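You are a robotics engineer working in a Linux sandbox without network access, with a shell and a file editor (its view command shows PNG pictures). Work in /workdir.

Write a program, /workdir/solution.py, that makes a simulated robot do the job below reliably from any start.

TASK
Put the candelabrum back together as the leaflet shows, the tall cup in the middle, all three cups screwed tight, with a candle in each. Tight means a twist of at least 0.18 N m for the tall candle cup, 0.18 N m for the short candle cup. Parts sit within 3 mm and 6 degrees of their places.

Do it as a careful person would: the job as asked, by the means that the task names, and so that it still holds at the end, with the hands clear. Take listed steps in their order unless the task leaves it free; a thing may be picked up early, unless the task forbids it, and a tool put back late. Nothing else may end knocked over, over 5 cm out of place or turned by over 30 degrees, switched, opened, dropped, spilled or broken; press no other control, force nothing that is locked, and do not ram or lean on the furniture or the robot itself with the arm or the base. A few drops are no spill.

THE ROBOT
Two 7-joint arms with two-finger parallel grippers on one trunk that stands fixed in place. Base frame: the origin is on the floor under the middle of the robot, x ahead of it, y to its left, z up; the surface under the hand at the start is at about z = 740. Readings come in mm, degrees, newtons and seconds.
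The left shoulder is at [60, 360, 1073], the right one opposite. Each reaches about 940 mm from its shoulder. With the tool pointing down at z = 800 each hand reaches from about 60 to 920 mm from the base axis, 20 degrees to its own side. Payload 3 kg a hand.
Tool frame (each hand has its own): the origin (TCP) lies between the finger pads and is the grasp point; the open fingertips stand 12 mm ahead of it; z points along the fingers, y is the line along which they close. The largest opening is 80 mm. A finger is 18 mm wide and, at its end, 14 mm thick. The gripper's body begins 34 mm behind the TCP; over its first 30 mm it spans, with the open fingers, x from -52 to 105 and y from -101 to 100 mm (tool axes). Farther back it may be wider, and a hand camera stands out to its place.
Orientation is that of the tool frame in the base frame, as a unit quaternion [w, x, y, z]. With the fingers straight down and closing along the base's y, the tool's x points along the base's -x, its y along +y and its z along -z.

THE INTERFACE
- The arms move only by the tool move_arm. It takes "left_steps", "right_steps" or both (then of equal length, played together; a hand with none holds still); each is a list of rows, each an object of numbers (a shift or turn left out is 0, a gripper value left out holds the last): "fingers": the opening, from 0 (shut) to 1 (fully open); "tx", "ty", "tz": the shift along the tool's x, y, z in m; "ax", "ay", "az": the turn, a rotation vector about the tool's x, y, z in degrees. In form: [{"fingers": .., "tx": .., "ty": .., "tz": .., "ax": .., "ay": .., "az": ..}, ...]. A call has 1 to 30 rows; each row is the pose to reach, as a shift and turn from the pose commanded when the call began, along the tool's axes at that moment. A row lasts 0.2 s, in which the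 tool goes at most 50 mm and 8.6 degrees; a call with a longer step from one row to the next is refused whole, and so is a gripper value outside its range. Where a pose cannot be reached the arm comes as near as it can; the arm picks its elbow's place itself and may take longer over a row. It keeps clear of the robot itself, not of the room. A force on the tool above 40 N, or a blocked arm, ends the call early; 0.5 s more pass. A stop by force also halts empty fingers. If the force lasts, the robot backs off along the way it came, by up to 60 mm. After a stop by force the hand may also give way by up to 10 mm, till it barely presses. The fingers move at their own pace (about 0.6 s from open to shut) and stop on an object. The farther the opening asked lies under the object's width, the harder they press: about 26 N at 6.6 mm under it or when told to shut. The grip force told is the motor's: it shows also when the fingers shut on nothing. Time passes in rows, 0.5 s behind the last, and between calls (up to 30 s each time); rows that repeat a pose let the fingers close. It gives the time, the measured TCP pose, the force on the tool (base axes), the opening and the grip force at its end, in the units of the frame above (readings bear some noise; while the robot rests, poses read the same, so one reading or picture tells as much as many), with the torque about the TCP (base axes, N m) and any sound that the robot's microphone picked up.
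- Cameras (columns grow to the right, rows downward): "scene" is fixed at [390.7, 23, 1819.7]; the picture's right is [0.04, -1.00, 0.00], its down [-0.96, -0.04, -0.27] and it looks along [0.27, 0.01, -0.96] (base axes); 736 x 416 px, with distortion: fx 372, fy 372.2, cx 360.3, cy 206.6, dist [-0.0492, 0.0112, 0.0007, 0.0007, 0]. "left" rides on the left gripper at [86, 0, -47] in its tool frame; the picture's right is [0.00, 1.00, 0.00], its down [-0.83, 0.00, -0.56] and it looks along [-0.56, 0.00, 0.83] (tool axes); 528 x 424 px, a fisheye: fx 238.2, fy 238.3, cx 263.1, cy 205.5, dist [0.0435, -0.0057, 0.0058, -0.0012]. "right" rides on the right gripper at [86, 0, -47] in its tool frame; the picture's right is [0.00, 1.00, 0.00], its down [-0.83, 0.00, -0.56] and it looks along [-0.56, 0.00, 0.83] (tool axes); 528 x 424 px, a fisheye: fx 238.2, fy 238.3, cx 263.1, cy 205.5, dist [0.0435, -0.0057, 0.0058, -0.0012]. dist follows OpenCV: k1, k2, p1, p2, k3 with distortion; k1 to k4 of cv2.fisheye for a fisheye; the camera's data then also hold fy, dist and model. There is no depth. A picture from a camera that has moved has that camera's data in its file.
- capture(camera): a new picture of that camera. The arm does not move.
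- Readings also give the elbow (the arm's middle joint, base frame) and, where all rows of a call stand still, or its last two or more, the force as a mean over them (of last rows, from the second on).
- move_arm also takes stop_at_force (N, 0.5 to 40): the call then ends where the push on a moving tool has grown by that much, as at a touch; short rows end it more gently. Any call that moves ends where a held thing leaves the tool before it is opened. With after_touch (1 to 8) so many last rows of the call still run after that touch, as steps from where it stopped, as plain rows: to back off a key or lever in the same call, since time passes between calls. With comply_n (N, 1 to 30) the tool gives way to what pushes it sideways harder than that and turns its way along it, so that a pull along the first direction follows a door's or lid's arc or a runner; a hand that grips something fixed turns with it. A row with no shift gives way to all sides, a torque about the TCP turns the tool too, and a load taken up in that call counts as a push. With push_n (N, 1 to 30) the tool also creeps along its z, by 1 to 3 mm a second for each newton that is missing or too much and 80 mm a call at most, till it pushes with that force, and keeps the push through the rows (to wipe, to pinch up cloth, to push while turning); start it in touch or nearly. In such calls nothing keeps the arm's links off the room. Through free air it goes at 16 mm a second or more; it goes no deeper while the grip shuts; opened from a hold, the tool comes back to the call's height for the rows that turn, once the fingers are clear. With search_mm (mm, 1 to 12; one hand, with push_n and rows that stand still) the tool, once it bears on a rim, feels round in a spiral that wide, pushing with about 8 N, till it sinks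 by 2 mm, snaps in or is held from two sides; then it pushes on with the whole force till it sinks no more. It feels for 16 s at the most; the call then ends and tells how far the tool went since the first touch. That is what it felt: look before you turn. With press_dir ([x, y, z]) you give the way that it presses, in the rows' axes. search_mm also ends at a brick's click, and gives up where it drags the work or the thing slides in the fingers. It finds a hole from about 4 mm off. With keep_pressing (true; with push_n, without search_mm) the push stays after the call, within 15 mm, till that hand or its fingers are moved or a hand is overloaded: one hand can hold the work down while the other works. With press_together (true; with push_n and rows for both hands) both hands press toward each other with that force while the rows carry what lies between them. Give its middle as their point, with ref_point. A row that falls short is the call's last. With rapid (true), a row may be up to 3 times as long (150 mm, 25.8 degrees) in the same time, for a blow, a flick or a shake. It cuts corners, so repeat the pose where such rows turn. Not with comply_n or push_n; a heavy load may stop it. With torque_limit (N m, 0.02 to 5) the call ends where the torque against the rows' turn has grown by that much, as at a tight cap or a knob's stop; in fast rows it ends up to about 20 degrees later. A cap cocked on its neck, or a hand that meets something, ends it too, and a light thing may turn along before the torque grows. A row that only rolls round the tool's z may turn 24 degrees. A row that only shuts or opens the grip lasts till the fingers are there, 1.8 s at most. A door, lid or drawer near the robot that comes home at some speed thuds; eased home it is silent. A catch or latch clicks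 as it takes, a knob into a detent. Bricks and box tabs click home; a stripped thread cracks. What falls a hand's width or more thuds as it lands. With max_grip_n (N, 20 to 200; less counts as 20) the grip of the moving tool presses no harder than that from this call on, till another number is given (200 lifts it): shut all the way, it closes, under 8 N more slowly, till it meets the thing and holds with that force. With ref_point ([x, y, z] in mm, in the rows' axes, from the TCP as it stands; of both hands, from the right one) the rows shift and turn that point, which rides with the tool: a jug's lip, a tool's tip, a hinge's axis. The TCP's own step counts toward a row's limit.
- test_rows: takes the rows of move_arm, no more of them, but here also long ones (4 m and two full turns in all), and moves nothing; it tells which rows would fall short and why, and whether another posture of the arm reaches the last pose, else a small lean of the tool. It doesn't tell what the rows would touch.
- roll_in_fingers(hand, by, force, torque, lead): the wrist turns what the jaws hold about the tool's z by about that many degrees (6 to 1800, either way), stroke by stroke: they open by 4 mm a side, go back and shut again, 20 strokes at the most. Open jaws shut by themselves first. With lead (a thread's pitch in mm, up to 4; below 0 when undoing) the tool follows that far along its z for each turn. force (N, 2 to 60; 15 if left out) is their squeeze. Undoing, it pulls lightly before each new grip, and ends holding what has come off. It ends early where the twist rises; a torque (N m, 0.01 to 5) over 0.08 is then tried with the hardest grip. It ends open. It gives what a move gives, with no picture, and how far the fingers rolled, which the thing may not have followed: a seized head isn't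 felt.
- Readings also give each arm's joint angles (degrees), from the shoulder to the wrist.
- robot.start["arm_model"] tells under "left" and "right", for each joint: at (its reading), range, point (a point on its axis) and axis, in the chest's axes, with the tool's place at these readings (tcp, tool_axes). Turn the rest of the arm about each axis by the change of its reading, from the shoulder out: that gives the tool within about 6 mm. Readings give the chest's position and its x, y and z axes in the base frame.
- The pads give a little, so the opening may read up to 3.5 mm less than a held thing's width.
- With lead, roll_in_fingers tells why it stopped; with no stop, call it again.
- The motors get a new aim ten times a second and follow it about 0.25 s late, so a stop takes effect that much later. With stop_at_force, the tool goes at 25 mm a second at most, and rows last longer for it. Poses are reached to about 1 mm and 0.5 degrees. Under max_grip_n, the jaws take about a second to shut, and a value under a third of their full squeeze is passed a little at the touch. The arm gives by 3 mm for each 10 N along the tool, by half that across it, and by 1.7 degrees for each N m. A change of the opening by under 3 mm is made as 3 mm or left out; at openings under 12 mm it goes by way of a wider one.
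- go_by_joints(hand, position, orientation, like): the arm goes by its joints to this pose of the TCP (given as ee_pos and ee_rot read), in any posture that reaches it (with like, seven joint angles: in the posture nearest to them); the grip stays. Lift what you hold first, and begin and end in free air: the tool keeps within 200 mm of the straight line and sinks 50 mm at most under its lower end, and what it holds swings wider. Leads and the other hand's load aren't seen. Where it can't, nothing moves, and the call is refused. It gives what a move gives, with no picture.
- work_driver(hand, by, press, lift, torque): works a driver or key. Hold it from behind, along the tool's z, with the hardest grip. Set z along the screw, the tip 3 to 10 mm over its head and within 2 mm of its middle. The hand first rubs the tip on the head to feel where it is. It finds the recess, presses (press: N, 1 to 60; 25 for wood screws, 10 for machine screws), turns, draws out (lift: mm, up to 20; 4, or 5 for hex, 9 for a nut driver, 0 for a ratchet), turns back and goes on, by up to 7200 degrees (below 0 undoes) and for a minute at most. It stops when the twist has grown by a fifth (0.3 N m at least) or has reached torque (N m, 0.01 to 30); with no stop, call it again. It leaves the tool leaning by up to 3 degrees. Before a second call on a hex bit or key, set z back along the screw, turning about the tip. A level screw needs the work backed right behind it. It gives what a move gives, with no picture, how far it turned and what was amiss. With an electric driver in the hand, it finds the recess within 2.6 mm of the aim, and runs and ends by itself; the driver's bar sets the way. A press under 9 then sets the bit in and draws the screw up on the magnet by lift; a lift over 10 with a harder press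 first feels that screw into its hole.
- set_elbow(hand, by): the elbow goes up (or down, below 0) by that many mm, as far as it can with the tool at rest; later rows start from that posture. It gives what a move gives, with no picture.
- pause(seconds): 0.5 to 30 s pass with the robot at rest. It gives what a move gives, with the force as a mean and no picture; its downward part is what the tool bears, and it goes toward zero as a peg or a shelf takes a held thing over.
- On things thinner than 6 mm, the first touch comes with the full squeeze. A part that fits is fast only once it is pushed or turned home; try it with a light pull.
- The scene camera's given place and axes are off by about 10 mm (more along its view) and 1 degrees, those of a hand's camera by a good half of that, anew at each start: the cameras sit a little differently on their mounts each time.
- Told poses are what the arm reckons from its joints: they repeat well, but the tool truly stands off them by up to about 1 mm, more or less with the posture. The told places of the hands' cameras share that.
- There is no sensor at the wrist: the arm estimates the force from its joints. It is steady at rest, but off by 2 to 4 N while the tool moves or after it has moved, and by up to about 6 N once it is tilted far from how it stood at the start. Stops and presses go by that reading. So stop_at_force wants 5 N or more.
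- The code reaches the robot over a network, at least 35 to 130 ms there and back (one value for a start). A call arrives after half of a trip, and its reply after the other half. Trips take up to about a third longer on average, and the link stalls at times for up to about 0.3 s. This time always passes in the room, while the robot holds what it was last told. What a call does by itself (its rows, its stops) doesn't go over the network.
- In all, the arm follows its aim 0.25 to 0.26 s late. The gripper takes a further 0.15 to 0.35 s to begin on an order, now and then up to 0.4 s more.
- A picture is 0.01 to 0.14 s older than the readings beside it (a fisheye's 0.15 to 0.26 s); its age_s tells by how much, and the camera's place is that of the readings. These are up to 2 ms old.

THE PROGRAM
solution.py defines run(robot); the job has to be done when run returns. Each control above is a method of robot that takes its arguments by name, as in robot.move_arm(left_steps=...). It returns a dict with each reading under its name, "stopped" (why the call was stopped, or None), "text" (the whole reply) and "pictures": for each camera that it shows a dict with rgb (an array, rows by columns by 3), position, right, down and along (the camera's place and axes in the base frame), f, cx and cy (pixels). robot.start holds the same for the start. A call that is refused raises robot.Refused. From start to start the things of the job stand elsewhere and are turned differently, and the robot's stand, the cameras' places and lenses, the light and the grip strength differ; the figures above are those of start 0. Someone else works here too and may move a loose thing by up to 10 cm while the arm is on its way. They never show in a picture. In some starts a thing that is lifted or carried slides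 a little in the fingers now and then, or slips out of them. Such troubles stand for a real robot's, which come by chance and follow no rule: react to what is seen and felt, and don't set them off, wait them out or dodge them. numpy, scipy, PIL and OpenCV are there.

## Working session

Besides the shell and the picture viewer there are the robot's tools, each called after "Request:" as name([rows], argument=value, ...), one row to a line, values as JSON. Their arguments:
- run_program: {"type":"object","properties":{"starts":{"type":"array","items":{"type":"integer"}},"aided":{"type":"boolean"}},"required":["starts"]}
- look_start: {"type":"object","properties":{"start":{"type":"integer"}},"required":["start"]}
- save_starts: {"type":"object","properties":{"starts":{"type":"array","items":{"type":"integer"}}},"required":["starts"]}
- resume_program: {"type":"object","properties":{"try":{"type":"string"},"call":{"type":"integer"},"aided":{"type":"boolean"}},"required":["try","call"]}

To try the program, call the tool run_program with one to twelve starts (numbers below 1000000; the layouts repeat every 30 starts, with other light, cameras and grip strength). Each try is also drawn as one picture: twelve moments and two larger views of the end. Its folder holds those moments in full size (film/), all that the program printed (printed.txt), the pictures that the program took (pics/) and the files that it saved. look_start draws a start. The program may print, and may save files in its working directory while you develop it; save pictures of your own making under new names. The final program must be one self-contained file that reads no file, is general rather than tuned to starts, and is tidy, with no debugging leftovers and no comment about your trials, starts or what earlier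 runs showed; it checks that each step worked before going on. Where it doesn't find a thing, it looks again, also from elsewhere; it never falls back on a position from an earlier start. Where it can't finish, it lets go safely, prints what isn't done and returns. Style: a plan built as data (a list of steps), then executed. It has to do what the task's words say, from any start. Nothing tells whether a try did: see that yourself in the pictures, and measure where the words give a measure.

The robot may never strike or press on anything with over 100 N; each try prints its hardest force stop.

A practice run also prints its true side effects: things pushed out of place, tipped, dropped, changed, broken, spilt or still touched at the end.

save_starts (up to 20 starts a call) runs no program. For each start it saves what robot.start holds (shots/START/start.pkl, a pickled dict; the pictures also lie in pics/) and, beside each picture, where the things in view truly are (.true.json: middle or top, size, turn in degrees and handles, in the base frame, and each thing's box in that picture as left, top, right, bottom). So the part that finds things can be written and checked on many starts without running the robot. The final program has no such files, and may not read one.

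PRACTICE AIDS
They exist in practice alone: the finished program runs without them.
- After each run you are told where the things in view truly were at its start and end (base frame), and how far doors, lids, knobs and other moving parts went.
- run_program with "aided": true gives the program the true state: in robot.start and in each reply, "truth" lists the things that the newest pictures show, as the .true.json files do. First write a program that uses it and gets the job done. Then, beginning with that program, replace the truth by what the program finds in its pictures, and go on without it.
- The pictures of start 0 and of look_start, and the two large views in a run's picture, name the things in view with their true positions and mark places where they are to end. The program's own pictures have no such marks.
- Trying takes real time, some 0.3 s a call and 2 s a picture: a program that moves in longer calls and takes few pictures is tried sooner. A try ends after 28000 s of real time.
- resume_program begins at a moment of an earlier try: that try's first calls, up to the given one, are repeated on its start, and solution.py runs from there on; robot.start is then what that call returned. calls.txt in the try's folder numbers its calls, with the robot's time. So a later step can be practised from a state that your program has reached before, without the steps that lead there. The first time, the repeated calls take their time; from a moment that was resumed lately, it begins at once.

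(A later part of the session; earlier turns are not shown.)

Request:
run_program(starts=[1,3,7,9,11,12,15,16,20,25,26,29], aided=true)

```text
start 1: the program ran to its end; ended at 32 s after 26 calls; force stops 0; side effects: none; picture: runs/009_start1/film.png
truly, at the start (base frame, mm): marble base middle [508.0, 293.0, 829.0], turned 79.0 degrees; bell foot middle [668.0, 264.0, 750.0], turned -133.0 degrees; fluted stem middle [539.0, 125.0, 760.0], turned -6.0 degrees; ruby glass ball middle [388.0, 441.0, 754.0], turned 78.0 degrees; beaded collar middle [755.0, 347.0, 745.0], turned 95.0 degrees; cross arm middle [742.0, 454.0, 753.0], turned 16.0 degrees; spool neck middle [753.0, 278.0, 749.0], turned 178.0 degrees; drip pan middle [571.0, 21.0, 745.0], turned -57.0 degrees; dinner candle middle [450.0, 144.0, 773.0], turned -44.0 degrees; drip pan middle [478.0, -228.0, 745.0], turned -154.0 degrees; dinner candle middle [713.0, 151.0, 773.0], turned 33.0 degrees; drip pan middle [366.0, 55.0, 745.0], turned -140.0 degrees; dinner candle middle [816.0, -205.0, 773.0], turned -105.0 degrees; tall candle cup middle [645.0, 4.0, 755.0], turned -99.0 degrees; short candle cup middle [627.0, 158.0, 758.0], turned 90.0 degrees; short candle cup middle [601.0, -90.0, 758.0], turned 130.0 degrees
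truly, at the end (base frame, mm): marble base middle [508.0, 293.0, 829.0], turned 79.0 degrees; bell foot middle [668.0, 264.0, 750.0], turned -133.0 degrees; fluted stem middle [539.0, 125.0, 760.0], turned -6.0 degrees; ruby glass ball middle [388.0, 441.0, 754.0], turned 78.0 degrees; beaded collar middle [755.0, 347.0, 745.0], turned 95.0 degrees; cross arm middle [742.0, 454.0, 753.0], turned 16.0 degrees; spool neck middle [753.0, 278.0, 749.0], turned 178.0 degrees; drip pan middle [571.0, 21.0, 745.0], turned -57.0 degrees; dinner candle middle [450.0, 144.0, 773.0], turned -44.0 degrees; drip pan middle [478.0, -228.0, 745.0], turned -154.0 degrees; dinner candle middle [713.0, 151.0, 773.0], turned 33.0 degrees; drip pan middle [366.0, 55.0, 745.0], turned -140.0 degrees; dinner candle middle [816.0, -205.0, 773.0], turned -105.0 degrees; tall candle cup middle [645.0, 4.0, 755.0], turned -99.0 degrees; short candle cup middle [627.0, 158.0, 758.0], turned 90.0 degrees; short candle cup middle [601.0, -90.0, 758.0], turned 130.0 degrees
wall 09:52:22
0 [-0.8 -0.3  0.3] [17.7, -8.0, 8.1, 131.7, 9.8, 74.4, 21.4] None
1 [-0.1  0.   0.1] [19.9, 2.2, 10.5, 120.7, -12.7, 67.5, -43.9] None
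2 [-0.1 -0.2  0.2] [13.6, 29.9, 6.2, 81.8, -12.3, 73.8, -57.1] None
3 [-0.4  0.2 -0.3] [20.1, 32.0, -1.5, 77.3, 3.9, 80.2, 17.9] None
4 [-0.1  0.4 -0.2] [27.4, 14.6, -5.8, 106.2, 18.9, 60.1, 82.5] None
5 [ 0.   0.3 -0.5] [15.5, -41.4, -22.1, 149.6, -15.1, 70.0, 3.8] None
6 [-0.3  0.   0.1] [-2.1, -14.1, 2.0, 137.9, 0.6, 76.2, -0.6] None
7 [-0.6 -0.2  0.3] [8.6, -12.5, 4.0, 138.6, -15.4, 59.4, -64.2] None
8 [0.  0.3 0.1] [4.7, 23.0, 1.4, 92.8, -11.3, 66.8, -74.4] None
9 [-0.1  0.   0.2] [5.5, 28.3, -9.1, 83.4, 3.8, 78.4, -4.0] None
10 [-0.6 -0.2 -0.1] [15.3, 27.4, -15.7, 87.3, 18.3, 69.0, 74.2] None
11 [ 0.8 -0.4  0.2] [20.0, -10.1, -13.2, 136.6, 15.4, 55.1, 78.2] None
12 [ 0.5 -0.5 -0.1] [24.6, 22.3, -9.2, 92.7, 6.4, 75.2, 13.5] None
real 69.47853827476501 09:53:32

start 3: the program ran to its end; ended at 32 s after 26 calls; force stops 0; side effects: none; picture: runs/009_start3/film.png
truly, at the start (base frame, mm): marble base middle [702.0, 250.0, 829.0], turned -72.0 degrees; bell foot middle [522.0, 131.0, 750.0], turned 75.0 degrees; fluted stem middle [685.0, 563.0, 760.0], turned 86.0 degrees; ruby glass ball middle [635.0, 376.0, 754.0], turned -172.0 degrees; beaded collar middle [862.0, 202.0, 745.0], turned 50.0 degrees; cross arm middle [829.0, 485.0, 753.0], turned 112.0 degrees; spool neck middle [631.0, 481.0, 749.0], turned 49.0 degrees; drip pan middle [719.0, 388.0, 745.0], turned -143.0 degrees; dinner candle middle [833.0, 304.0, 773.0], turned 73.0 degrees; drip pan middle [611.0, 0.0, 745.0], turned -170.0 degrees; dinner candle middle [598.0, -240.0, 773.0], turned -20.0 degrees; drip pan middle [440.0, 111.0, 745.0], turned 164.0 degrees; dinner candle middle [879.0, -74.0, 773.0], turned -169.0 degrees; tall candle cup middle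 [798.0, 116.0, 755.0], turned 52.0 degrees; short candle cup middle [637.0, 65.0, 758.0], turned 127.0 degrees; short candle cup middle [711.0, -135.0, 758.0], turned 79.0 degrees
truly, at the end (base frame, mm): marble base middle [702.0, 250.0, 829.0], turned -72.0 degrees; bell foot middle [522.0, 131.0, 750.0], turned 75.0 degrees; fluted stem middle [685.0, 563.0, 760.0], turned 86.0 degrees; ruby glass ball middle [635.0, 376.0, 754.0], turned -172.0 degrees; beaded collar middle [862.0, 202.0, 745.0], turned 50.0 degrees; cross arm middle [829.0, 485.0, 753.0], turned 112.0 degrees; spool neck middle [631.0, 481.0, 749.0], turned 49.0 degrees; drip pan middle [719.0, 388.0, 745.0], turned -143.0 degrees; dinner candle middle [833.0, 304.0, 773.0], turned 73.0 degrees; drip pan middle [611.0, 0.0, 745.0], turned -170.0 degrees; dinner candle middle [598.0, -240.0, 773.0], turned -20.0 degrees; drip pan middle [440.0, 111.0, 745.0], turned 164.0 degrees; dinner candle middle [879.0, -74.0, 773.0], turned -169.0 degrees; tall candle cup middle [798.0, 116.0, 755.0], turned 52.0 degrees; short candle cup middle [637.0, 65.0, 758.0], turned 127.0 degrees; short candle cup middle [711.0, -135.0, 758.0], turned 79.0 degrees
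wall 09:50:28
0 [-0.2 -0.1  0.5] [17.3, -8.1, 8.5, 131.7, 9.7, 74.3, 21.1] None
1 [ 0.4 -0.1  0.1] [19.6, 2.4, 10.8, 120.4, -12.7, 67.8, -43.9] None
2 [-0.2  0.   0. ] [13.4, 29.8, 6.4, 81.8, -12.5, 73.8, -56.9] None
3 [-0.5  0.3  0.5] [19.9, 31.9, -1.3, 77.3, 3.8, 80.2, 18.0] None
4 [-0.1  0.5 -0.4] [27.1, 14.8, -5.5, 105.9, 18.9, 60.4, 82.1] None
5 [ 0.3  0.6 -0.2] [15.3, -41.3, -22.0, 149.5, -14.8, 70.0, 3.5] None
6 [-0.8  0.3  0.1] [0.8, -14.2, -0.8, 138.0, -0.2, 76.2, 0.2] None
7 [ 0.1  0.5 -0.1] [11.3, -12.2, 1.3, 138.2, -16.1, 59.8, -63.7] None
8 [ 0.2  0.7 -0.2] [6.9, 23.1, -1.1, 92.7, -10.1, 66.8, -74.8] None
9 [0.  0.  0.4] [7.2, 28.6, -11.4, 83.2, 5.0, 78.7, -4.6] None
10 [0.2 0.3 0.5] [17.0, 27.6, -18.0, 87.2, 19.5, 69.1, 73.6] None
11 [ 0.4 -0.1  0.3] [22.4, -10.3, -15.5, 136.6, 14.6, 55.0, 78.7] None
12 [ 0.5  0.6 -0.1] [27.6, 22.5, -13.0, 92.8, 8.0, 75.3, 12.4] None
real 75.27219772338867 09:51:43

start 7: the program ran to its end; ended at 31 s after 26 calls; force stops 0; side effects: none; picture: runs/009_start7/film.png
truly, at the start (base frame, mm): marble base middle [738.0, 257.0, 829.0], turned -87.0 degrees; bell foot middle [751.0, 398.0, 750.0], turned 13.0 degrees; fluted stem middle [759.0, 612.0, 760.0], turned 46.0 degrees; ruby glass ball middle [757.0, 547.0, 754.0], turned 82.0 degrees; beaded collar middle [909.0, 261.0, 745.0], turned 155.0 degrees; cross arm middle [842.0, 487.0, 753.0], turned -176.0 degrees; spool neck middle [662.0, 433.0, 749.0], turned -94.0 degrees; drip pan middle [602.0, 250.0, 745.0], turned 27.0 degrees; dinner candle middle [772.0, 15.0, 773.0], turned 92.0 degrees; drip pan middle [504.0, 82.0, 745.0], turned -25.0 degrees; dinner candle middle [521.0, 145.0, 773.0], turned 72.0 degrees; drip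 pan middle [700.0, -2.0, 745.0], turned -147.0 degrees; dinner candle middle [548.0, 0.0, 773.0], turned 135.0 degrees; tall candle cup middle [851.0, 153.0, 755.0], turned -70.0 degrees; short candle cup middle [691.0, 125.0, 758.0], turned 61.0 degrees; short candle cup middle [747.0, 65.0, 758.0], turned -83.0 degrees
truly, at the end (base frame, mm): marble base middle [738.0, 257.0, 829.0], turned -87.0 degrees; bell foot middle [751.0, 398.0, 750.0], turned 13.0 degrees; fluted stem middle [759.0, 612.0, 760.0], turned 46.0 degrees; ruby glass ball middle [757.0, 547.0, 754.0], turned 82.0 degrees; beaded collar middle [909.0, 261.0, 745.0], turned 155.0 degrees; cross arm middle [842.0, 487.0, 753.0], turned -176.0 degrees; spool neck middle [662.0, 433.0, 749.0], turned -94.0 degrees; drip pan middle [602.0, 250.0, 745.0], turned 27.0 degrees; dinner candle middle [772.0, 15.0, 773.0], turned 92.0 degrees; drip pan middle [504.0, 82.0, 745.0], turned -25.0 degrees; dinner candle middle [521.0, 145.0, 773.0], turned 72.0 degrees; drip pan middle [700.0, -2.0, 745.0], turned -147.0 degrees; dinner candle middle [548.0, 0.0, 773.0], turned 135.0 degrees; tall candle cup middle [851.0, 153.0, 755.0], turned -70.0 degrees; short candle cup middle [691.0, 125.0, 758.0], turned 61.0 degrees; short candle cup middle [747.0, 65.0, 758.0], turned -83.0 degrees
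wall 09:52:16
0 [-0.2  0.   0.4] [30.1, -7.9, -4.1, 131.6, 8.6, 74.3, 22.5] None
1 [ 0.5 -0.1  0.4] [31.6, 2.3, -1.3, 120.5, -12.2, 67.7, -44.0] None
2 [-0.1 -0.3  0.5] [23.5, 30.0, -6.7, 81.7, -5.7, 73.4, -60.5] None
3 [ 0.8 -0.5 -0.3] [28.8, 32.9, -13.6, 76.8, 10.3, 81.0, 14.6] None
4 [0.3 0.  0.2] [38.7, 15.1, -18.1, 106.3, 22.6, 60.6, 80.0] None
5 [0.7 0.9 0.5] [26.8, -44.7, -30.9, 148.7, -22.5, 72.9, 10.7] None
6 [-1.   0.2 -0.5] [1.1, -14.1, -1.1, 138.0, -0.3, 76.2, 0.4] None
7 [ 0.4 -0.6 -0.2] [11.6, -12.3, 1.2, 138.4, -16.6, 59.6, -63.4] None
8 [0.1 0.7 0.7] [7.1, 22.9, -1.4, 92.9, -9.9, 66.5, -75.1] None
9 [ 0.1 -0.6 -0.3] [7.5, 28.5, -11.7, 83.4, 5.2, 78.4, -4.6] None
10 [-0.4  0.6 -0.6] [17.2, 27.7, -18.3, 87.2, 19.6, 69.3, 73.3] None
11 [ 0.4 -0.3 -0.8] [22.7, -10.2, -15.8, 136.6, 14.8, 55.0, 78.5] None
12 [ 0.2  0.2 -1. ] [28.1, 22.4, -13.3, 93.1, 7.8, 74.9, 12.3] None
real 69.29705214500427 09:53:25

start 9: the program ran to its end; ended at 30 s after 26 calls; force stops 0; side effects: none; picture: runs/009_start9/film.png
truly, at the start (base frame, mm): marble base middle [455.0, 275.0, 829.0], turned 23.0 degrees; bell foot middle [768.0, 39.0, 750.0], turned 98.0 degrees; fluted stem middle [596.0, 350.0, 760.0], turned 120.0 degrees; ruby glass ball middle [501.0, 409.0, 754.0], turned -165.0 degrees; beaded collar middle [682.0, 6.0, 745.0], turned 170.0 degrees; cross arm middle [770.0, 426.0, 753.0], turned -80.0 degrees; spool neck middle [467.0, 475.0, 749.0], turned -38.0 degrees; drip pan middle [677.0, 133.0, 745.0], turned -47.0 degrees; dinner candle middle [589.0, 249.0, 773.0], turned 19.0 degrees; drip pan middle [433.0, 80.0, 745.0], turned 81.0 degrees; dinner candle middle [536.0, 43.0, 773.0], turned 178.0 degrees; drip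 pan middle [577.0, -152.0, 745.0], turned -117.0 degrees; dinner candle middle [786.0, -219.0, 773.0], turned -135.0 degrees; tall candle cup middle [707.0, 269.0, 755.0], turned -86.0 degrees; short candle cup middle [542.0, 130.0, 758.0], turned -102.0 degrees; short candle cup middle [649.0, -68.0, 758.0], turned 165.0 degrees
truly, at the end (base frame, mm): marble base middle [455.0, 275.0, 829.0], turned 23.0 degrees; bell foot middle [768.0, 39.0, 750.0], turned 98.0 degrees; fluted stem middle [596.0, 350.0, 760.0], turned 120.0 degrees; ruby glass ball middle [501.0, 409.0, 754.0], turned -165.0 degrees; beaded collar middle [682.0, 6.0, 745.0], turned 170.0 degrees; cross arm middle [770.0, 426.0, 753.0], turned -80.0 degrees; spool neck middle [467.0, 475.0, 749.0], turned -38.0 degrees; drip pan middle [677.0, 133.0, 745.0], turned -47.0 degrees; dinner candle middle [589.0, 249.0, 773.0], turned 19.0 degrees; drip pan middle [433.0, 80.0, 745.0], turned 81.0 degrees; dinner candle middle [536.0, 43.0, 773.0], turned 178.0 degrees; drip pan middle [577.0, -152.0, 745.0], turned -117.0 degrees; dinner candle middle [786.0, -219.0, 773.0], turned -135.0 degrees; tall candle cup middle [707.0, 269.0, 755.0], turned -86.0 degrees; short candle cup middle [542.0, 130.0, 758.0], turned -102.0 degrees; short candle cup middle [649.0, -68.0, 758.0], turned 165.0 degrees
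wall 09:52:19
0 [-0.3 -0.7  0.7] [26.6, -7.8, -0.8, 131.5, 9.0, 74.5, 21.8] None
1 [ 0.1 -0.5  0.1] [28.3, 2.2, 2.0, 120.7, -12.3, 67.5, -43.9] None
2 [0.4 0.  0.5] [19.4, 30.0, -1.4, 81.3, -8.3, 73.8, -59.4] None
3 [-0.1  1.  -0.2] [27.0, 32.3, -10.8, 77.4, 8.9, 80.3, 15.2] None
4 [0.5 0.8 0.1] [36.1, 15.2, -15.3, 105.8, 21.7, 60.9, 80.5] None
5 [-0.5  0.3  0.1] [23.9, -43.8, -28.8, 149.1, -20.6, 72.1, 8.8] None
6 [-0.2 -0.7 -0.1] [-7.9, -14.2, 7.7, 137.9, 1.5, 76.2, -1.3] None
7 [0.4 0.2 0. ] [3.2, -12.4, 9.3, 138.3, -14.7, 59.3, -64.7] None
8 [0.7 0.  1.1] [0.4, 23.2, 6.5, 92.5, -13.2, 67.2, -72.9] None
9 [ 0.  -0.6  0.3] [1.9, 28.2, -4.4, 83.3, 1.6, 78.5, -2.4] None
10 [0.4 0.4 0.3] [11.7, 27.1, -11.3, 87.2, 15.9, 68.5, 75.6] None
11 [-0.4 -0.3 -0.2] [15.6, -10.1, -9.0, 136.7, 16.6, 55.3, 77.0] None
12 [ 0.1 -0.4  0.2] [18.6, 22.0, -2.2, 92.9, 3.8, 75.0, 15.0] None
real 66.42933106422424 09:53:25

start 11: the program ran to its end; ended at 31 s after 26 calls; force stops 0; side effects: none; picture: runs/009_start11/film.png
truly, at the start (base frame, mm): marble base middle [801.0, 192.0, 829.0], turned 67.0 degrees; bell foot middle [800.0, 382.0, 750.0], turned -151.0 degrees; fluted stem middle [682.0, 340.0, 760.0], turned 39.0 degrees; ruby glass ball middle [634.0, 238.0, 754.0], turned -143.0 degrees; beaded collar middle [688.0, 407.0, 745.0], turned -15.0 degrees; cross arm middle [523.0, 375.0, 753.0], turned 2.0 degrees; spool neck middle [908.0, 395.0, 749.0], turned 44.0 degrees; drip pan middle [506.0, 144.0, 745.0], turned 177.0 degrees; dinner candle middle [674.0, 130.0, 773.0], turned 4.0 degrees; drip pan middle [626.0, -42.0, 745.0], turned 116.0 degrees; dinner candle middle [921.0, 131.0, 773.0], turned 86.0 degrees; drip pan middle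 [493.0, 51.0, 745.0], turned -157.0 degrees; dinner candle middle [621.0, -225.0, 773.0], turned -5.0 degrees; tall candle cup middle [649.0, 39.0, 755.0], turned 110.0 degrees; short candle cup middle [776.0, -1.0, 758.0], turned -75.0 degrees; short candle cup middle [548.0, -189.0, 758.0], turned -120.0 degrees
truly, at the end (base frame, mm): marble base middle [801.0, 192.0, 829.0], turned 67.0 degrees; bell foot middle [800.0, 382.0, 750.0], turned -151.0 degrees; fluted stem middle [682.0, 340.0, 760.0], turned 39.0 degrees; ruby glass ball middle [634.0, 238.0, 754.0], turned -143.0 degrees; beaded collar middle [688.0, 407.0, 745.0], turned -15.0 degrees; cross arm middle [523.0, 375.0, 753.0], turned 2.0 degrees; spool neck middle [908.0, 395.0, 749.0], turned 44.0 degrees; drip pan middle [506.0, 144.0, 745.0], turned 177.0 degrees; dinner candle middle [674.0, 130.0, 773.0], turned 4.0 degrees; drip pan middle [626.0, -42.0, 745.0], turned 116.0 degrees; dinner candle middle [921.0, 131.0, 773.0], turned 86.0 degrees; drip pan middle [493.0, 51.0, 745.0], turned -157.0 degrees; dinner candle middle [621.0, -225.0, 773.0], turned -5.0 degrees; tall candle cup middle [649.0, 39.0, 755.0], turned 110.0 degrees; short candle cup middle [776.0, -1.0, 758.0], turned -75.0 degrees; short candle cup middle [548.0, -189.0, 758.0], turned -120.0 degrees
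wall 09:51:23
0 [-0.3 -0.2 -0.1] [18.0, -7.8, 7.8, 131.5, 9.7, 74.6, 21.3] None
1 [-0.1  0.1  0.5] [20.3, 2.3, 10.2, 120.5, -12.8, 67.8, -43.6] None
2 [ 0.  -0.4  0.7] [13.9, 30.2, 5.8, 81.1, -12.1, 74.5, -57.0] None
3 [-0.3  0.2  0. ] [20.3, 32.1, -1.8, 77.1, 4.0, 80.4, 17.8] None
4 [0.2 0.1 0. ] [27.5, 14.6, -6.0, 106.3, 19.4, 60.0, 81.9] None
5 [ 0.2  0.6 -0.4] [16.7, -41.7, -23.1, 149.5, -15.9, 70.2, 4.4] None
6 [-0.4  0.4  0.5] [-1.6, -14.0, 1.6, 137.8, 0.2, 76.4, -0.3] None
7 [-0.3 -0.2  0. ] [9.0, -12.3, 3.7, 138.4, -16.0, 59.6, -63.6] None
8 [-0.2  0.4 -1.2] [5.1, 22.8, 1.0, 93.3, -11.0, 66.3, -74.1] None
9 [-0.7 -0.2  0.1] [5.8, 28.2, -9.4, 83.6, 4.0, 78.3, -3.9] None
10 [-0.1  0.6 -0.3] [15.5, 27.5, -16.1, 87.2, 18.5, 69.0, 74.1] None
11 [-0.4 -0.2 -1.3] [20.5, -10.4, -13.6, 137.1, 15.1, 54.6, 78.3] None
12 [-0.2  1.  -0.5] [25.3, 22.0, -10.2, 93.3, 6.7, 74.8, 13.0] None
real 68.88807678222656 09:52:32

start 12: the program ran to its end; ended at 36 s after 26 calls; force stops 0; side effects: none; picture: runs/009_start12/film.png
truly, at the start (base frame, mm): marble base middle [740.0, 87.0, 829.0], turned -1.0 degrees; bell foot middle [589.0, 195.0, 750.0], turned -149.0 degrees; fluted stem middle [507.0, 84.0, 760.0], turned 152.0 degrees; ruby glass ball middle [681.0, 313.0, 754.0], turned -122.0 degrees; beaded collar middle [718.0, 235.0, 745.0], turned 135.0 degrees; cross arm middle [426.0, 318.0, 753.0], turned -171.0 degrees; spool neck middle [659.0, 413.0, 749.0], turned 124.0 degrees; drip pan middle [491.0, -29.0, 745.0], turned -94.0 degrees; dinner candle middle [589.0, 53.0, 773.0], turned -176.0 degrees; drip pan middle [416.0, 200.0, 745.0], turned -56.0 degrees; dinner candle middle [533.0, -101.0, 773.0], turned 159.0 degrees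; drip pan middle [563.0, -4.0, 745.0], turned -7.0 degrees; dinner candle middle [618.0, -97.0, 773.0], turned 76.0 degrees; tall candle cup middle [377.0, 5.0, 755.0], turned -58.0 degrees; short candle cup middle [679.0, -19.0, 758.0], turned -68.0 degrees; short candle cup middle [673.0, -97.0, 758.0], turned -59.0 degrees
truly, at the end (base frame, mm): marble base middle [740.0, 87.0, 829.0], turned -1.0 degrees; bell foot middle [589.0, 195.0, 750.0], turned -149.0 degrees; fluted stem middle [507.0, 84.0, 760.0], turned 152.0 degrees; ruby glass ball middle [681.0, 313.0, 754.0], turned -122.0 degrees; beaded collar middle [718.0, 235.0, 745.0], turned 135.0 degrees; cross arm middle [426.0, 318.0, 753.0], turned -171.0 degrees; spool neck middle [659.0, 413.0, 749.0], turned 124.0 degrees; drip pan middle [491.0, -29.0, 745.0], turned -94.0 degrees; dinner candle middle [589.0, 53.0, 773.0], turned -176.0 degrees; drip pan middle [416.0, 200.0, 745.0], turned -56.0 degrees; dinner candle middle [533.0, -101.0, 773.0], turned 159.0 degrees; drip pan middle [563.0, -4.0, 745.0], turned -7.0 degrees; dinner candle middle [618.0, -97.0, 773.0], turned 76.0 degrees; tall candle cup middle [377.0, 5.0, 755.0], turned -58.0 degrees; short candle cup middle [679.0, -19.0, 758.0], turned -68.0 degrees; short candle cup middle [673.0, -97.0, 758.0], turned -59.0 degrees
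wall 09:52:07
0 [ 0.1  0.5 -0.7] [20.4, -7.8, 5.3, 131.6, 9.8, 74.4, 21.3] None
1 [-0.2  0.2  0.3] [22.6, 2.3, 7.9, 120.6, -12.7, 67.6, -43.5] None
2 [-0.6  0.6  0.9] [15.4, 29.6, 3.9, 82.0, -11.0, 73.5, -57.6] None
3 [-0.2 -0.1  0.2] [21.5, 32.0, -3.6, 77.3, 5.1, 80.3, 17.0] None
4 [ 0.6  0.6 -0.5] [29.3, 14.8, -7.9, 106.0, 19.8, 60.3, 81.8] None
5 [-0.2  0.2 -0.9] [18.9, -42.0, -24.8, 149.3, -17.2, 70.9, 5.7] None
6 [-0.8 -0.2 -0.2] [-1.7, -14.3, 1.7, 138.2, 0.3, 75.9, -0.2] None
7 [0.  0.4 0. ] [8.9, -12.4, 3.7, 138.4, -16.0, 59.5, -63.7] None
8 [-0.4  0.7  1.3] [5.0, 22.9, 1.0, 92.9, -11.0, 66.8, -74.4] None
9 [-0.1  0.6  0.5] [5.7, 28.4, -9.4, 83.3, 4.0, 78.6, -4.1] None
10 [0.3 0.6 0.1] [15.5, 27.6, -16.1, 87.0, 18.3, 69.2, 74.2] None
11 [ 1.2 -0.4 -0.2] [20.4, -10.0, -13.6, 136.4, 15.3, 55.1, 78.3] None
12 [ 1.2  0.4 -0.6] [24.9, 22.2, -9.7, 93.0, 6.6, 74.8, 13.5] None
real 74.12127947807312 09:53:21

start 15: the program ran to its end; ended at 35 s after 26 calls; force stops 0; side effects: none; picture: runs/009_start15/film.png
truly, at the start (base frame, mm): marble base middle [790.0, 165.0, 829.0], turned 102.0 degrees; bell foot middle [502.0, 256.0, 750.0], turned -129.0 degrees; fluted stem middle [689.0, 487.0, 760.0], turned 67.0 degrees; ruby glass ball middle [496.0, 373.0, 754.0], turned 91.0 degrees; beaded collar middle [615.0, 72.0, 745.0], turned -152.0 degrees; cross arm middle [802.0, 401.0, 753.0], turned -111.0 degrees; spool neck middle [628.0, 424.0, 749.0], turned -142.0 degrees; drip pan middle [658.0, 274.0, 745.0], turned -49.0 degrees; dinner candle middle [456.0, 129.0, 773.0], turned 18.0 degrees; drip pan middle [502.0, -62.0, 745.0], turned -119.0 degrees; dinner candle middle [774.0, 34.0, 773.0], turned -78.0 degrees;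 drip pan middle [712.0, -9.0, 745.0], turned -104.0 degrees; dinner candle middle [683.0, -233.0, 773.0], turned 90.0 degrees; tall candle cup middle [652.0, 162.0, 755.0], turned -154.0 degrees; short candle cup middle [608.0, -22.0, 758.0], turned -104.0 degrees; short candle cup middle [692.0, -85.0, 758.0], turned -111.0 degrees
truly, at the end (base frame, mm): marble base middle [790.0, 165.0, 829.0], turned 102.0 degrees; bell foot middle [502.0, 256.0, 750.0], turned -129.0 degrees; fluted stem middle [689.0, 487.0, 760.0], turned 67.0 degrees; ruby glass ball middle [496.0, 373.0, 754.0], turned 91.0 degrees; beaded collar middle [615.0, 72.0, 745.0], turned -152.0 degrees; cross arm middle [802.0, 401.0, 753.0], turned -111.0 degrees; spool neck middle [628.0, 424.0, 749.0], turned -142.0 degrees; drip pan middle [658.0, 274.0, 745.0], turned -49.0 degrees; dinner candle middle [456.0, 129.0, 773.0], turned 18.0 degrees; drip pan middle [502.0, -62.0, 745.0], turned -119.0 degrees; dinner candle middle [774.0, 34.0, 773.0], turned -78.0 degrees; drip pan middle [712.0, -9.0, 745.0], turned -104.0 degrees; dinner candle middle [683.0, -233.0, 773.0], turned 90.0 degrees; tall candle cup middle [652.0, 162.0, 755.0], turned -154.0 degrees; short candle cup middle [608.0, -22.0, 758.0], turned -104.0 degrees; short candle cup middle [692.0, -85.0, 758.0], turned -111.0 degrees
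wall 09:50:28
0 [-0.6  0.   0.2] [15.2, -8.1, 10.6, 131.7, 10.0, 74.4, 21.5] None
1 [-0.1  0.7 -0.2] [17.7, 2.3, 12.8, 120.7, -13.0, 67.5, -43.6] None
2 [0.1 0.3 0.1] [12.0, 30.1, 8.3, 81.6, -13.3, 74.0, -56.5] None
3 [ 0.5  0.3 -0.5] [18.6, 32.3, 0.4, 76.8, 3.0, 80.6, 18.3] None
4 [ 0.4  0.4 -0.8] [25.6, 14.7, -3.9, 106.1, 18.4, 59.9, 82.9] None
5 [ 0.3  0.9 -0.9] [13.5, -40.8, -20.4, 149.6, -13.8, 69.8, 2.6] None
6 [-0.9 -0.5 -0.2] [1.1, -14.2, -1.0, 138.0, -0.3, 76.2, 0.4] None
7 [-0.2  0.2 -0.2] [11.5, -12.3, 1.1, 138.3, -16.2, 59.8, -63.6] None
8 [ 0.1 -0.2  0.7] [7.1, 23.1, -1.4, 92.6, -10.0, 66.9, -74.9] None
9 [-0.4 -0.1 -0.2] [7.4, 28.5, -11.6, 83.5, 5.3, 78.6, -4.6] None
10 [ 0.1  0.4 -0.1] [17.2, 27.7, -18.2, 87.3, 19.5, 69.1, 73.4] None
11 [ 0.4 -0.4 -0.4] [22.7, -10.2, -15.8, 136.6, 14.9, 55.0, 78.4] None
12 [ 0.1  0.1 -0.8] [27.4, 22.4, -12.6, 92.9, 7.7, 75.1, 12.6] None
real 84.22813701629639 09:51:52

start 16: the program ran to its end; ended at 31 s after 26 calls; force stops 0; side effects: none; picture: runs/009_start16/film.png
truly, at the start (base frame, mm): marble base middle [698.0, 183.0, 829.0], turned -4.0 degrees; bell foot middle [476.0, 55.0, 750.0], turned -157.0 degrees; fluted stem middle [676.0, 320.0, 760.0], turned 153.0 degrees; ruby glass ball middle [567.0, 488.0, 754.0], turned 110.0 degrees; beaded collar middle [537.0, 235.0, 745.0], turned 137.0 degrees; cross arm middle [795.0, 442.0, 753.0], turned -5.0 degrees; spool neck middle [581.0, 382.0, 749.0], turned -76.0 degrees; drip pan middle [475.0, 157.0, 745.0], turned -142.0 degrees; dinner candle middle [590.0, 215.0, 773.0], turned 78.0 degrees; drip pan middle [738.0, 60.0, 745.0], turned 159.0 degrees; dinner candle middle [555.0, -190.0, 773.0], turned 82.0 degrees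; drip pan middle [484.0, -73.0, 745.0], turned 51.0 degrees; dinner candle middle [685.0, -194.0, 773.0], turned 163.0 degrees; tall candle cup middle [666.0, 8.0, 755.0], turned 15.0 degrees; short candle cup middle [670.0, -89.0, 758.0], turned -94.0 degrees; short candle cup middle [618.0, -59.0, 758.0], turned 53.0 degrees
truly, at the end (base frame, mm): marble base middle [698.0, 183.0, 829.0], turned -4.0 degrees; bell foot middle [476.0, 55.0, 750.0], turned -157.0 degrees; fluted stem middle [676.0, 320.0, 760.0], turned 153.0 degrees; ruby glass ball middle [567.0, 488.0, 754.0], turned 110.0 degrees; beaded collar middle [537.0, 235.0, 745.0], turned 137.0 degrees; cross arm middle [795.0, 442.0, 753.0], turned -5.0 degrees; spool neck middle [581.0, 382.0, 749.0], turned -76.0 degrees; drip pan middle [475.0, 157.0, 745.0], turned -142.0 degrees; dinner candle middle [590.0, 215.0, 773.0], turned 78.0 degrees; drip pan middle [738.0, 60.0, 745.0], turned 159.0 degrees; dinner candle middle [555.0, -190.0, 773.0], turned 82.0 degrees; drip pan middle [484.0, -73.0, 745.0], turned 51.0 degrees; dinner candle middle [685.0, -194.0, 773.0], turned 163.0 degrees; tall candle cup middle [666.0, 8.0, 755.0], turned 15.0 degrees; short candle cup middle [670.0, -89.0, 758.0], turned -94.0 degrees; short candle cup middle [618.0, -59.0, 758.0], turned 53.0 degrees
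wall 09:50:28
0 [ 0.6 -0.3 -0.1] [17.4, -7.7, 8.2, 131.3, 9.9, 74.6, 21.4] None
1 [-0.2 -0.2  0.5] [19.8, 2.1, 10.6, 120.8, -12.7, 67.3, -44.0] None
2 [0.5 0.3 1.3] [13.6, 30.2, 6.3, 81.1, -12.4, 74.4, -57.1] None
3 [-0.1  0.7 -0.3] [20.0, 32.3, -1.4, 76.9, 3.8, 80.6, 17.8] None
4 [ 0.3 -0.6 -0.2] [27.1, 14.6, -5.7, 106.2, 19.3, 60.1, 82.0] None
5 [ 0.6  0.2 -0.7] [15.5, -41.3, -22.1, 149.6, -15.2, 70.0, 3.7] None
6 [ 0.1 -0.5  0.7] [0.3, -14.0, -0.2, 137.7, -0.2, 76.5, 0.3] None
7 [ 0.6 -0.5 -0.2] [10.8, -12.1, 1.9, 138.1, -16.1, 60.0, -63.7] None
8 [-0.2  0.2  0.2] [6.6, 23.0, -0.7, 93.0, -10.6, 66.6, -74.4] None
9 [ 0.1 -0.6  0.2] [7.0, 28.4, -10.9, 83.4, 4.7, 78.5, -4.5] None
10 [-0.5  0.1 -0.4] [16.8, 27.6, -17.6, 87.3, 19.0, 69.1, 73.7] None
11 [-0.8  0.2 -0.3] [22.0, -10.5, -15.1, 137.0, 15.0, 54.8, 78.0] None
12 [-0.6  0.3 -0.5] [26.9, 22.2, -11.9, 93.1, 7.3, 75.0, 13.0] None
real 75.67374587059021 09:51:43

start 20: the program ran to its end; ended at 33 s after 26 calls; force stops 0; side effects: none; picture: runs/009_start20/film.png
truly, at the start (base frame, mm): marble base middle [640.0, 350.0, 829.0], turned 50.0 degrees; bell foot middle [765.0, 167.0, 750.0], turned 129.0 degrees; fluted stem middle [507.0, 448.0, 760.0], turned -113.0 degrees; ruby glass ball middle [707.0, 620.0, 754.0], turned -65.0 degrees; beaded collar middle [452.0, 539.0, 745.0], turned 66.0 degrees; cross arm middle [814.0, 499.0, 753.0], turned -170.0 degrees; spool neck middle [497.0, 328.0, 749.0], turned -132.0 degrees; drip pan middle [466.0, 232.0, 745.0], turned 103.0 degrees; dinner candle middle [402.0, 263.0, 773.0], turned 37.0 degrees; drip pan middle [503.0, -129.0, 745.0], turned 62.0 degrees; dinner candle middle [587.0, -142.0, 773.0], turned 73.0 degrees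; drip pan middle [402.0, 67.0, 745.0], turned -129.0 degrees; dinner candle middle [898.0, -76.0, 773.0], turned 35.0 degrees; tall candle cup middle [620.0, 111.0, 755.0], turned 170.0 degrees; short candle cup middle [597.0, 17.0, 758.0], turned -38.0 degrees; short candle cup middle [632.0, -67.0, 758.0], turned -73.0 degrees
truly, at the end (base frame, mm): marble base middle [640.0, 350.0, 829.0], turned 50.0 degrees; bell foot middle [765.0, 167.0, 750.0], turned 129.0 degrees; fluted stem middle [507.0, 448.0, 760.0], turned -113.0 degrees; ruby glass ball middle [707.0, 620.0, 754.0], turned -65.0 degrees; beaded collar middle [452.0, 539.0, 745.0], turned 66.0 degrees; cross arm middle [814.0, 499.0, 753.0], turned -170.0 degrees; spool neck middle [497.0, 328.0, 749.0], turned -132.0 degrees; drip pan middle [466.0, 232.0, 745.0], turned 103.0 degrees; dinner candle middle [402.0, 263.0, 773.0], turned 37.0 degrees; drip pan middle [503.0, -129.0, 745.0], turned 62.0 degrees; dinner candle middle [587.0, -142.0, 773.0], turned 73.0 degrees; drip pan middle [402.0, 67.0, 745.0], turned -129.0 degrees; dinner candle middle [898.0, -76.0, 773.0], turned 35.0 degrees; tall candle cup middle [620.0, 111.0, 755.0], turned 170.0 degrees; short candle cup middle [597.0, 17.0, 758.0], turned -38.0 degrees; short candle cup middle [632.0, -67.0, 758.0], turned -73.0 degrees
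wall 09:51:26
0 [-0.7 -0.6 -0.2] [21.8, -8.0, 3.9, 131.9, 9.7, 74.2, 21.4] None
1 [-0.5  0.3 -0.1] [23.9, 2.2, 6.5, 120.7, -12.6, 67.6, -43.6] None
2 [0.2 0.1 0.7] [16.4, 29.9, 2.6, 81.5, -10.5, 73.9, -58.0] None
3 [-0.3  0.   0.4] [22.5, 31.9, -4.8, 77.6, 5.7, 80.1, 16.8] None
4 [-0.4 -0.1 -0.2] [32.7, 14.8, -11.5, 106.2, 20.8, 60.4, 80.9] None
5 [-0.3  0.6 -0.1] [19.5, -42.5, -25.4, 149.4, -17.6, 71.0, 5.9] None
6 [-0.2  0.2  0.3] [1.2, -14.2, -1.2, 138.0, -0.2, 76.1, 0.3] None
7 [0.  0.4 0. ] [11.6, -12.2, 1.1, 138.2, -16.5, 59.9, -63.5] None
8 [-0.1  0.2 -0.5] [7.1, 23.1, -1.4, 92.8, -9.9, 66.6, -75.1] None
9 [-0.2  0.1 -0.3] [7.6, 28.7, -11.8, 83.1, 5.1, 78.9, -4.6] None
10 [ 0.4  0.2 -0.3] [17.3, 27.8, -18.4, 87.0, 19.5, 69.3, 73.4] None
11 [ 1.1  0.2 -0.4] [22.8, -10.1, -16.0, 136.4, 14.7, 55.1, 78.6] None
12 [ 0.2 -0.3 -0.5] [27.3, 22.5, -12.5, 92.8, 7.7, 75.3, 12.5] None
real 75.74663710594177 09:52:42

start 25: the program ran to its end; ended at 32 s after 26 calls; force stops 0; side effects: none; picture: runs/009_start25/film.png
truly, at the start (base frame, mm): marble base middle [830.0, 110.0, 829.0], turned -105.0 degrees; bell foot middle [599.0, 431.0, 750.0], turned -175.0 degrees; fluted stem middle [876.0, 490.0, 760.0], turned -93.0 degrees; ruby glass ball middle [687.0, 337.0, 754.0], turned -175.0 degrees; beaded collar middle [768.0, 274.0, 745.0], turned 92.0 degrees; cross arm middle [555.0, 286.0, 753.0], turned 105.0 degrees; spool neck middle [768.0, 421.0, 749.0], turned -32.0 degrees; drip pan middle [515.0, 120.0, 745.0], turned -26.0 degrees; dinner candle middle [637.0, 137.0, 773.0], turned 118.0 degrees; drip pan middle [682.0, 218.0, 745.0], turned 126.0 degrees; dinner candle middle [532.0, -127.0, 773.0], turned -79.0 degrees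; drip pan middle [661.0, -102.0, 745.0], turned -46.0 degrees; dinner candle middle [658.0, -224.0, 773.0], turned 71.0 degrees; tall candle cup middle [621.0, -25.0, 755.0], turned 31.0 degrees; short candle cup middle [643.0, 73.0, 758.0], turned -11.0 degrees; short candle cup middle [758.0, -170.0, 758.0], turned -35.0 degrees
truly, at the end (base frame, mm): marble base middle [830.0, 110.0, 829.0], turned -105.0 degrees; bell foot middle [599.0, 431.0, 750.0], turned -175.0 degrees; fluted stem middle [876.0, 490.0, 760.0], turned -93.0 degrees; ruby glass ball middle [687.0, 337.0, 754.0], turned -175.0 degrees; beaded collar middle [768.0, 274.0, 745.0], turned 92.0 degrees; cross arm middle [555.0, 286.0, 753.0], turned 105.0 degrees; spool neck middle [768.0, 421.0, 749.0], turned -32.0 degrees; drip pan middle [515.0, 120.0, 745.0], turned -26.0 degrees; dinner candle middle [637.0, 137.0, 773.0], turned 118.0 degrees; drip pan middle [682.0, 218.0, 745.0], turned 126.0 degrees; dinner candle middle [532.0, -127.0, 773.0], turned -79.0 degrees; drip pan middle [661.0, -102.0, 745.0], turned -46.0 degrees; dinner candle middle [658.0, -224.0, 773.0], turned 71.0 degrees; tall candle cup middle [621.0, -25.0, 755.0], turned 31.0 degrees; short candle cup middle [643.0, 73.0, 758.0], turned -11.0 degrees; short candle cup middle [758.0, -170.0, 758.0], turned -35.0 degrees
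wall 09:50:28
0 [-0.4  0.2  0.6] [16.7, -7.8, 8.9, 131.4, 10.0, 74.7, 20.9] None
1 [-0.2  0.4  0.2] [19.1, 2.3, 11.3, 120.6, -12.6, 67.6, -43.7] None
2 [ 0.4 -0.6 -0.2] [13.0, 30.2, 6.9, 81.2, -12.7, 74.3, -56.9] None
3 [-0.3 -0.4  0.7] [19.5, 31.6, -0.8, 77.8, 3.7, 79.7, 17.9] None
4 [0.7 0.1 0.1] [26.7, 14.7, -5.1, 105.9, 18.9, 60.4, 82.4] None
5 [-0.3  0.6 -0.4] [14.7, -41.0, -21.3, 149.5, -14.6, 70.2, 3.3] None
6 [-0.8 -0.1 -0.4] [-1.6, -14.2, 1.7, 138.1, 0.1, 76.0, -0.3] None
7 [ 0.4 -0.3 -0.2] [8.9, -12.2, 3.7, 138.2, -15.7, 59.6, -63.9] None
8 [ 0.1  0.7 -0.8] [5.0, 23.0, 1.1, 93.0, -11.1, 66.6, -74.3] None
9 [ 0.1  0.6 -0.5] [5.7, 28.3, -9.4, 83.5, 4.1, 78.4, -3.7] None
10 [-0.2  1.2  0.1] [15.4, 27.4, -16.1, 87.3, 18.5, 69.0, 74.1] None
11 [1.2 0.4 0. ] [20.4, -10.0, -13.7, 136.5, 15.5, 55.2, 77.9] None
12 [ 0.6  1.3 -0.3] [25.3, 22.0, -10.3, 93.3, 6.9, 74.6, 13.2] None
real 80.125736951828 09:51:48

start 26: the program ran to its end; ended at 32 s after 26 calls; force stops 0; side effects: none; picture: runs/009_start26/film.png
truly, at the start (base frame, mm): marble base middle [602.0, 358.0, 829.0], turned 60.0 degrees; bell foot middle [880.0, 382.0, 750.0], turned -167.0 degrees; fluted stem middle [799.0, 358.0, 760.0], turned 8.0 degrees; ruby glass ball middle [682.0, 176.0, 754.0], turned -174.0 degrees; beaded collar middle [655.0, 42.0, 745.0], turned 106.0 degrees; cross arm middle [838.0, 474.0, 753.0], turned 176.0 degrees; spool neck middle [800.0, 215.0, 749.0], turned 49.0 degrees; drip pan middle [562.0, 2.0, 745.0], turned 108.0 degrees; dinner candle middle [729.0, -71.0, 773.0], turned 66.0 degrees; drip pan middle [733.0, -7.0, 745.0], turned 153.0 degrees; dinner candle middle [767.0, 175.0, 773.0], turned 94.0 degrees; drip pan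 middle [557.0, -150.0, 745.0], turned 10.0 degrees; dinner candle middle [780.0, -129.0, 773.0], turned 44.0 degrees; tall candle cup middle [871.0, 138.0, 755.0], turned 171.0 degrees; short candle cup middle [729.0, 94.0, 758.0], turned -164.0 degrees; short candle cup middle [640.0, -259.0, 758.0], turned 20.0 degrees
truly, at the end (base frame, mm): marble base middle [602.0, 358.0, 829.0], turned 60.0 degrees; bell foot middle [880.0, 382.0, 750.0], turned -167.0 degrees; fluted stem middle [799.0, 358.0, 760.0], turned 8.0 degrees; ruby glass ball middle [682.0, 176.0, 754.0], turned -174.0 degrees; beaded collar middle [655.0, 42.0, 745.0], turned 106.0 degrees; cross arm middle [838.0, 474.0, 753.0], turned 176.0 degrees; spool neck middle [800.0, 215.0, 749.0], turned 49.0 degrees; drip pan middle [562.0, 2.0, 745.0], turned 108.0 degrees; dinner candle middle [729.0, -71.0, 773.0], turned 66.0 degrees; drip pan middle [733.0, -7.0, 745.0], turned 153.0 degrees; dinner candle middle [767.0, 175.0, 773.0], turned 94.0 degrees; drip pan middle [557.0, -150.0, 745.0], turned 10.0 degrees; dinner candle middle [780.0, -129.0, 773.0], turned 44.0 degrees; tall candle cup middle [871.0, 138.0, 755.0], turned 171.0 degrees; short candle cup middle [729.0, 94.0, 758.0], turned -164.0 degrees; short candle cup middle [640.0, -259.0, 758.0], turned 20.0 degrees
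wall 09:51:21
0 [ 0.  -0.3  0.1] [17.6, -7.9, 8.1, 131.5, 9.9, 74.6, 21.4] None
1 [-0.5  0.   0.6] [20.0, 2.1, 10.5, 120.9, -12.8, 67.4, -43.6] None
2 [ 0.1 -0.7  0.4] [13.6, 30.1, 6.1, 81.4, -12.3, 74.2, -57.1] None
3 [-0.4  0.4 -0.2] [20.1, 32.0, -1.6, 77.2, 3.8, 80.3, 17.8] None
4 [ 0.2 -0.7  0. ] [27.4, 14.6, -5.9, 106.1, 18.8, 60.3, 82.4] None
5 [-0.2  0.1 -0.2] [16.3, -41.7, -22.8, 149.6, -15.6, 70.2, 4.3] None
6 [-0.3 -0.1 -0.3] [-1.1, -14.2, 1.1, 138.0, 0.1, 76.0, -0.2] None
7 [-0.6  0.  -0.3] [9.5, -12.4, 3.2, 138.5, -16.1, 59.4, -63.5] None
8 [0.6 0.4 0.5] [5.6, 23.0, 0.4, 92.8, -10.9, 66.7, -74.4] None
9 [-0.7  0.3  0.3] [6.2, 28.3, -10.0, 83.6, 4.1, 78.4, -4.0] None
10 [-0.3 -0.1  0. ] [16.0, 27.3, -16.6, 87.5, 18.6, 68.7, 74.3] None
11 [-0.6  0.3 -0.7] [20.9, -10.5, -14.0, 137.1, 14.9, 54.7, 78.2] None
12 [-0.3  0.2 -0.6] [25.8, 22.2, -10.6, 93.1, 6.7, 74.9, 13.3] None
real 77.73469829559326 09:52:39

start 29: the program ran to its end; ended at 33 s after 26 calls; force stops 0; side effects: none; picture: runs/009_start29/film.png
truly, at the start (base frame, mm): marble base middle [578.0, 169.0, 829.0], turned -83.0 degrees; bell foot middle [746.0, 208.0, 750.0], turned -176.0 degrees; fluted stem middle [435.0, 249.0, 760.0], turned 161.0 degrees; ruby glass ball middle [584.0, 376.0, 754.0], turned -148.0 degrees; beaded collar middle [565.0, 50.0, 745.0], turned 167.0 degrees; cross arm middle [769.0, 414.0, 753.0], turned 117.0 degrees; spool neck middle [806.0, 84.0, 749.0], turned 77.0 degrees; drip pan middle [517.0, -137.0, 745.0], turned -35.0 degrees; dinner candle middle [671.0, 34.0, 773.0], turned 101.0 degrees; drip pan middle [655.0, -23.0, 745.0], turned -10.0 degrees; dinner candle middle [624.0, -136.0, 773.0], turned -164.0 degrees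; drip pan middle [472.0, -248.0, 745.0], turned -83.0 degrees; dinner candle middle [821.0, -1.0, 773.0], turned 103.0 degrees; tall candle cup middle [737.0, 112.0, 755.0], turned 73.0 degrees; short candle cup middle [727.0, 35.0, 758.0], turned 70.0 degrees; short candle cup middle [913.0, -134.0, 758.0], turned 160.0 degrees
truly, at the end (base frame, mm): marble base middle [578.0, 169.0, 829.0], turned -83.0 degrees; bell foot middle [746.0, 208.0, 750.0], turned -176.0 degrees; fluted stem middle [435.0, 249.0, 760.0], turned 161.0 degrees; ruby glass ball middle [584.0, 376.0, 754.0], turned -148.0 degrees; beaded collar middle [565.0, 50.0, 745.0], turned 167.0 degrees; cross arm middle [769.0, 414.0, 753.0], turned 117.0 degrees; spool neck middle [806.0, 84.0, 749.0], turned 77.0 degrees; drip pan middle [517.0, -137.0, 745.0], turned -35.0 degrees; dinner candle middle [671.0, 34.0, 773.0], turned 101.0 degrees; drip pan middle [655.0, -23.0, 745.0], turned -10.0 degrees; dinner candle middle [624.0, -136.0, 773.0], turned -164.0 degrees; drip pan middle [472.0, -248.0, 745.0], turned -83.0 degrees; dinner candle middle [821.0, -1.0, 773.0], turned 103.0 degrees; tall candle cup middle [737.0, 112.0, 755.0], turned 73.0 degrees; short candle cup middle [727.0, 35.0, 758.0], turned 70.0 degrees; short candle cup middle [913.0, -134.0, 758.0], turned 160.0 degrees
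wall 09:51:30
0 [0.  0.8 0.1] [21.2, -7.8, 4.5, 131.5, 9.7, 74.4, 21.6] None
1 [0.2 0.2 0.4] [23.3, 2.2, 7.1, 120.6, -12.7, 67.6, -43.9] None
2 [0.  0.2 0.4] [15.9, 30.0, 3.1, 81.4, -10.7, 74.0, -57.8] None
3 [ 0.1  0.3 -0.5] [22.1, 32.2, -4.3, 77.1, 5.3, 80.4, 16.8] None
4 [0.  0.  0.3] [30.0, 14.8, -8.6, 106.0, 19.7, 60.5, 81.9] None
5 [-0.1  1.3 -0.5] [19.3, -42.4, -25.2, 149.4, -17.5, 70.9, 6.0] None
6 [-0.9 -0.4  0.3] [0.7, -14.2, -0.7, 138.0, -0.1, 76.3, 0.0] None
7 [-0.3 -0.3 -0.4] [11.2, -12.2, 1.6, 138.2, -16.4, 60.0, -63.4] None
8 [ 0.   0.1 -0.1] [6.8, 23.1, -1.1, 92.7, -10.1, 66.8, -74.8] None
9 [-0.2  0.5  0. ] [7.3, 28.6, -11.4, 83.2, 4.9, 78.7, -4.3] None
10 [-0.2  0.2 -0.4] [17.0, 27.7, -17.9, 87.2, 19.4, 69.1, 73.6] None
11 [ 0.7  0.4 -0.3] [22.3, -10.3, -15.5, 136.7, 14.9, 54.8, 78.3] None
12 [-0.3  0.4  0.4] [27.2, 22.0, -12.3, 93.3, 7.6, 74.8, 12.8] None
real 76.06278038024902 09:52:46
```

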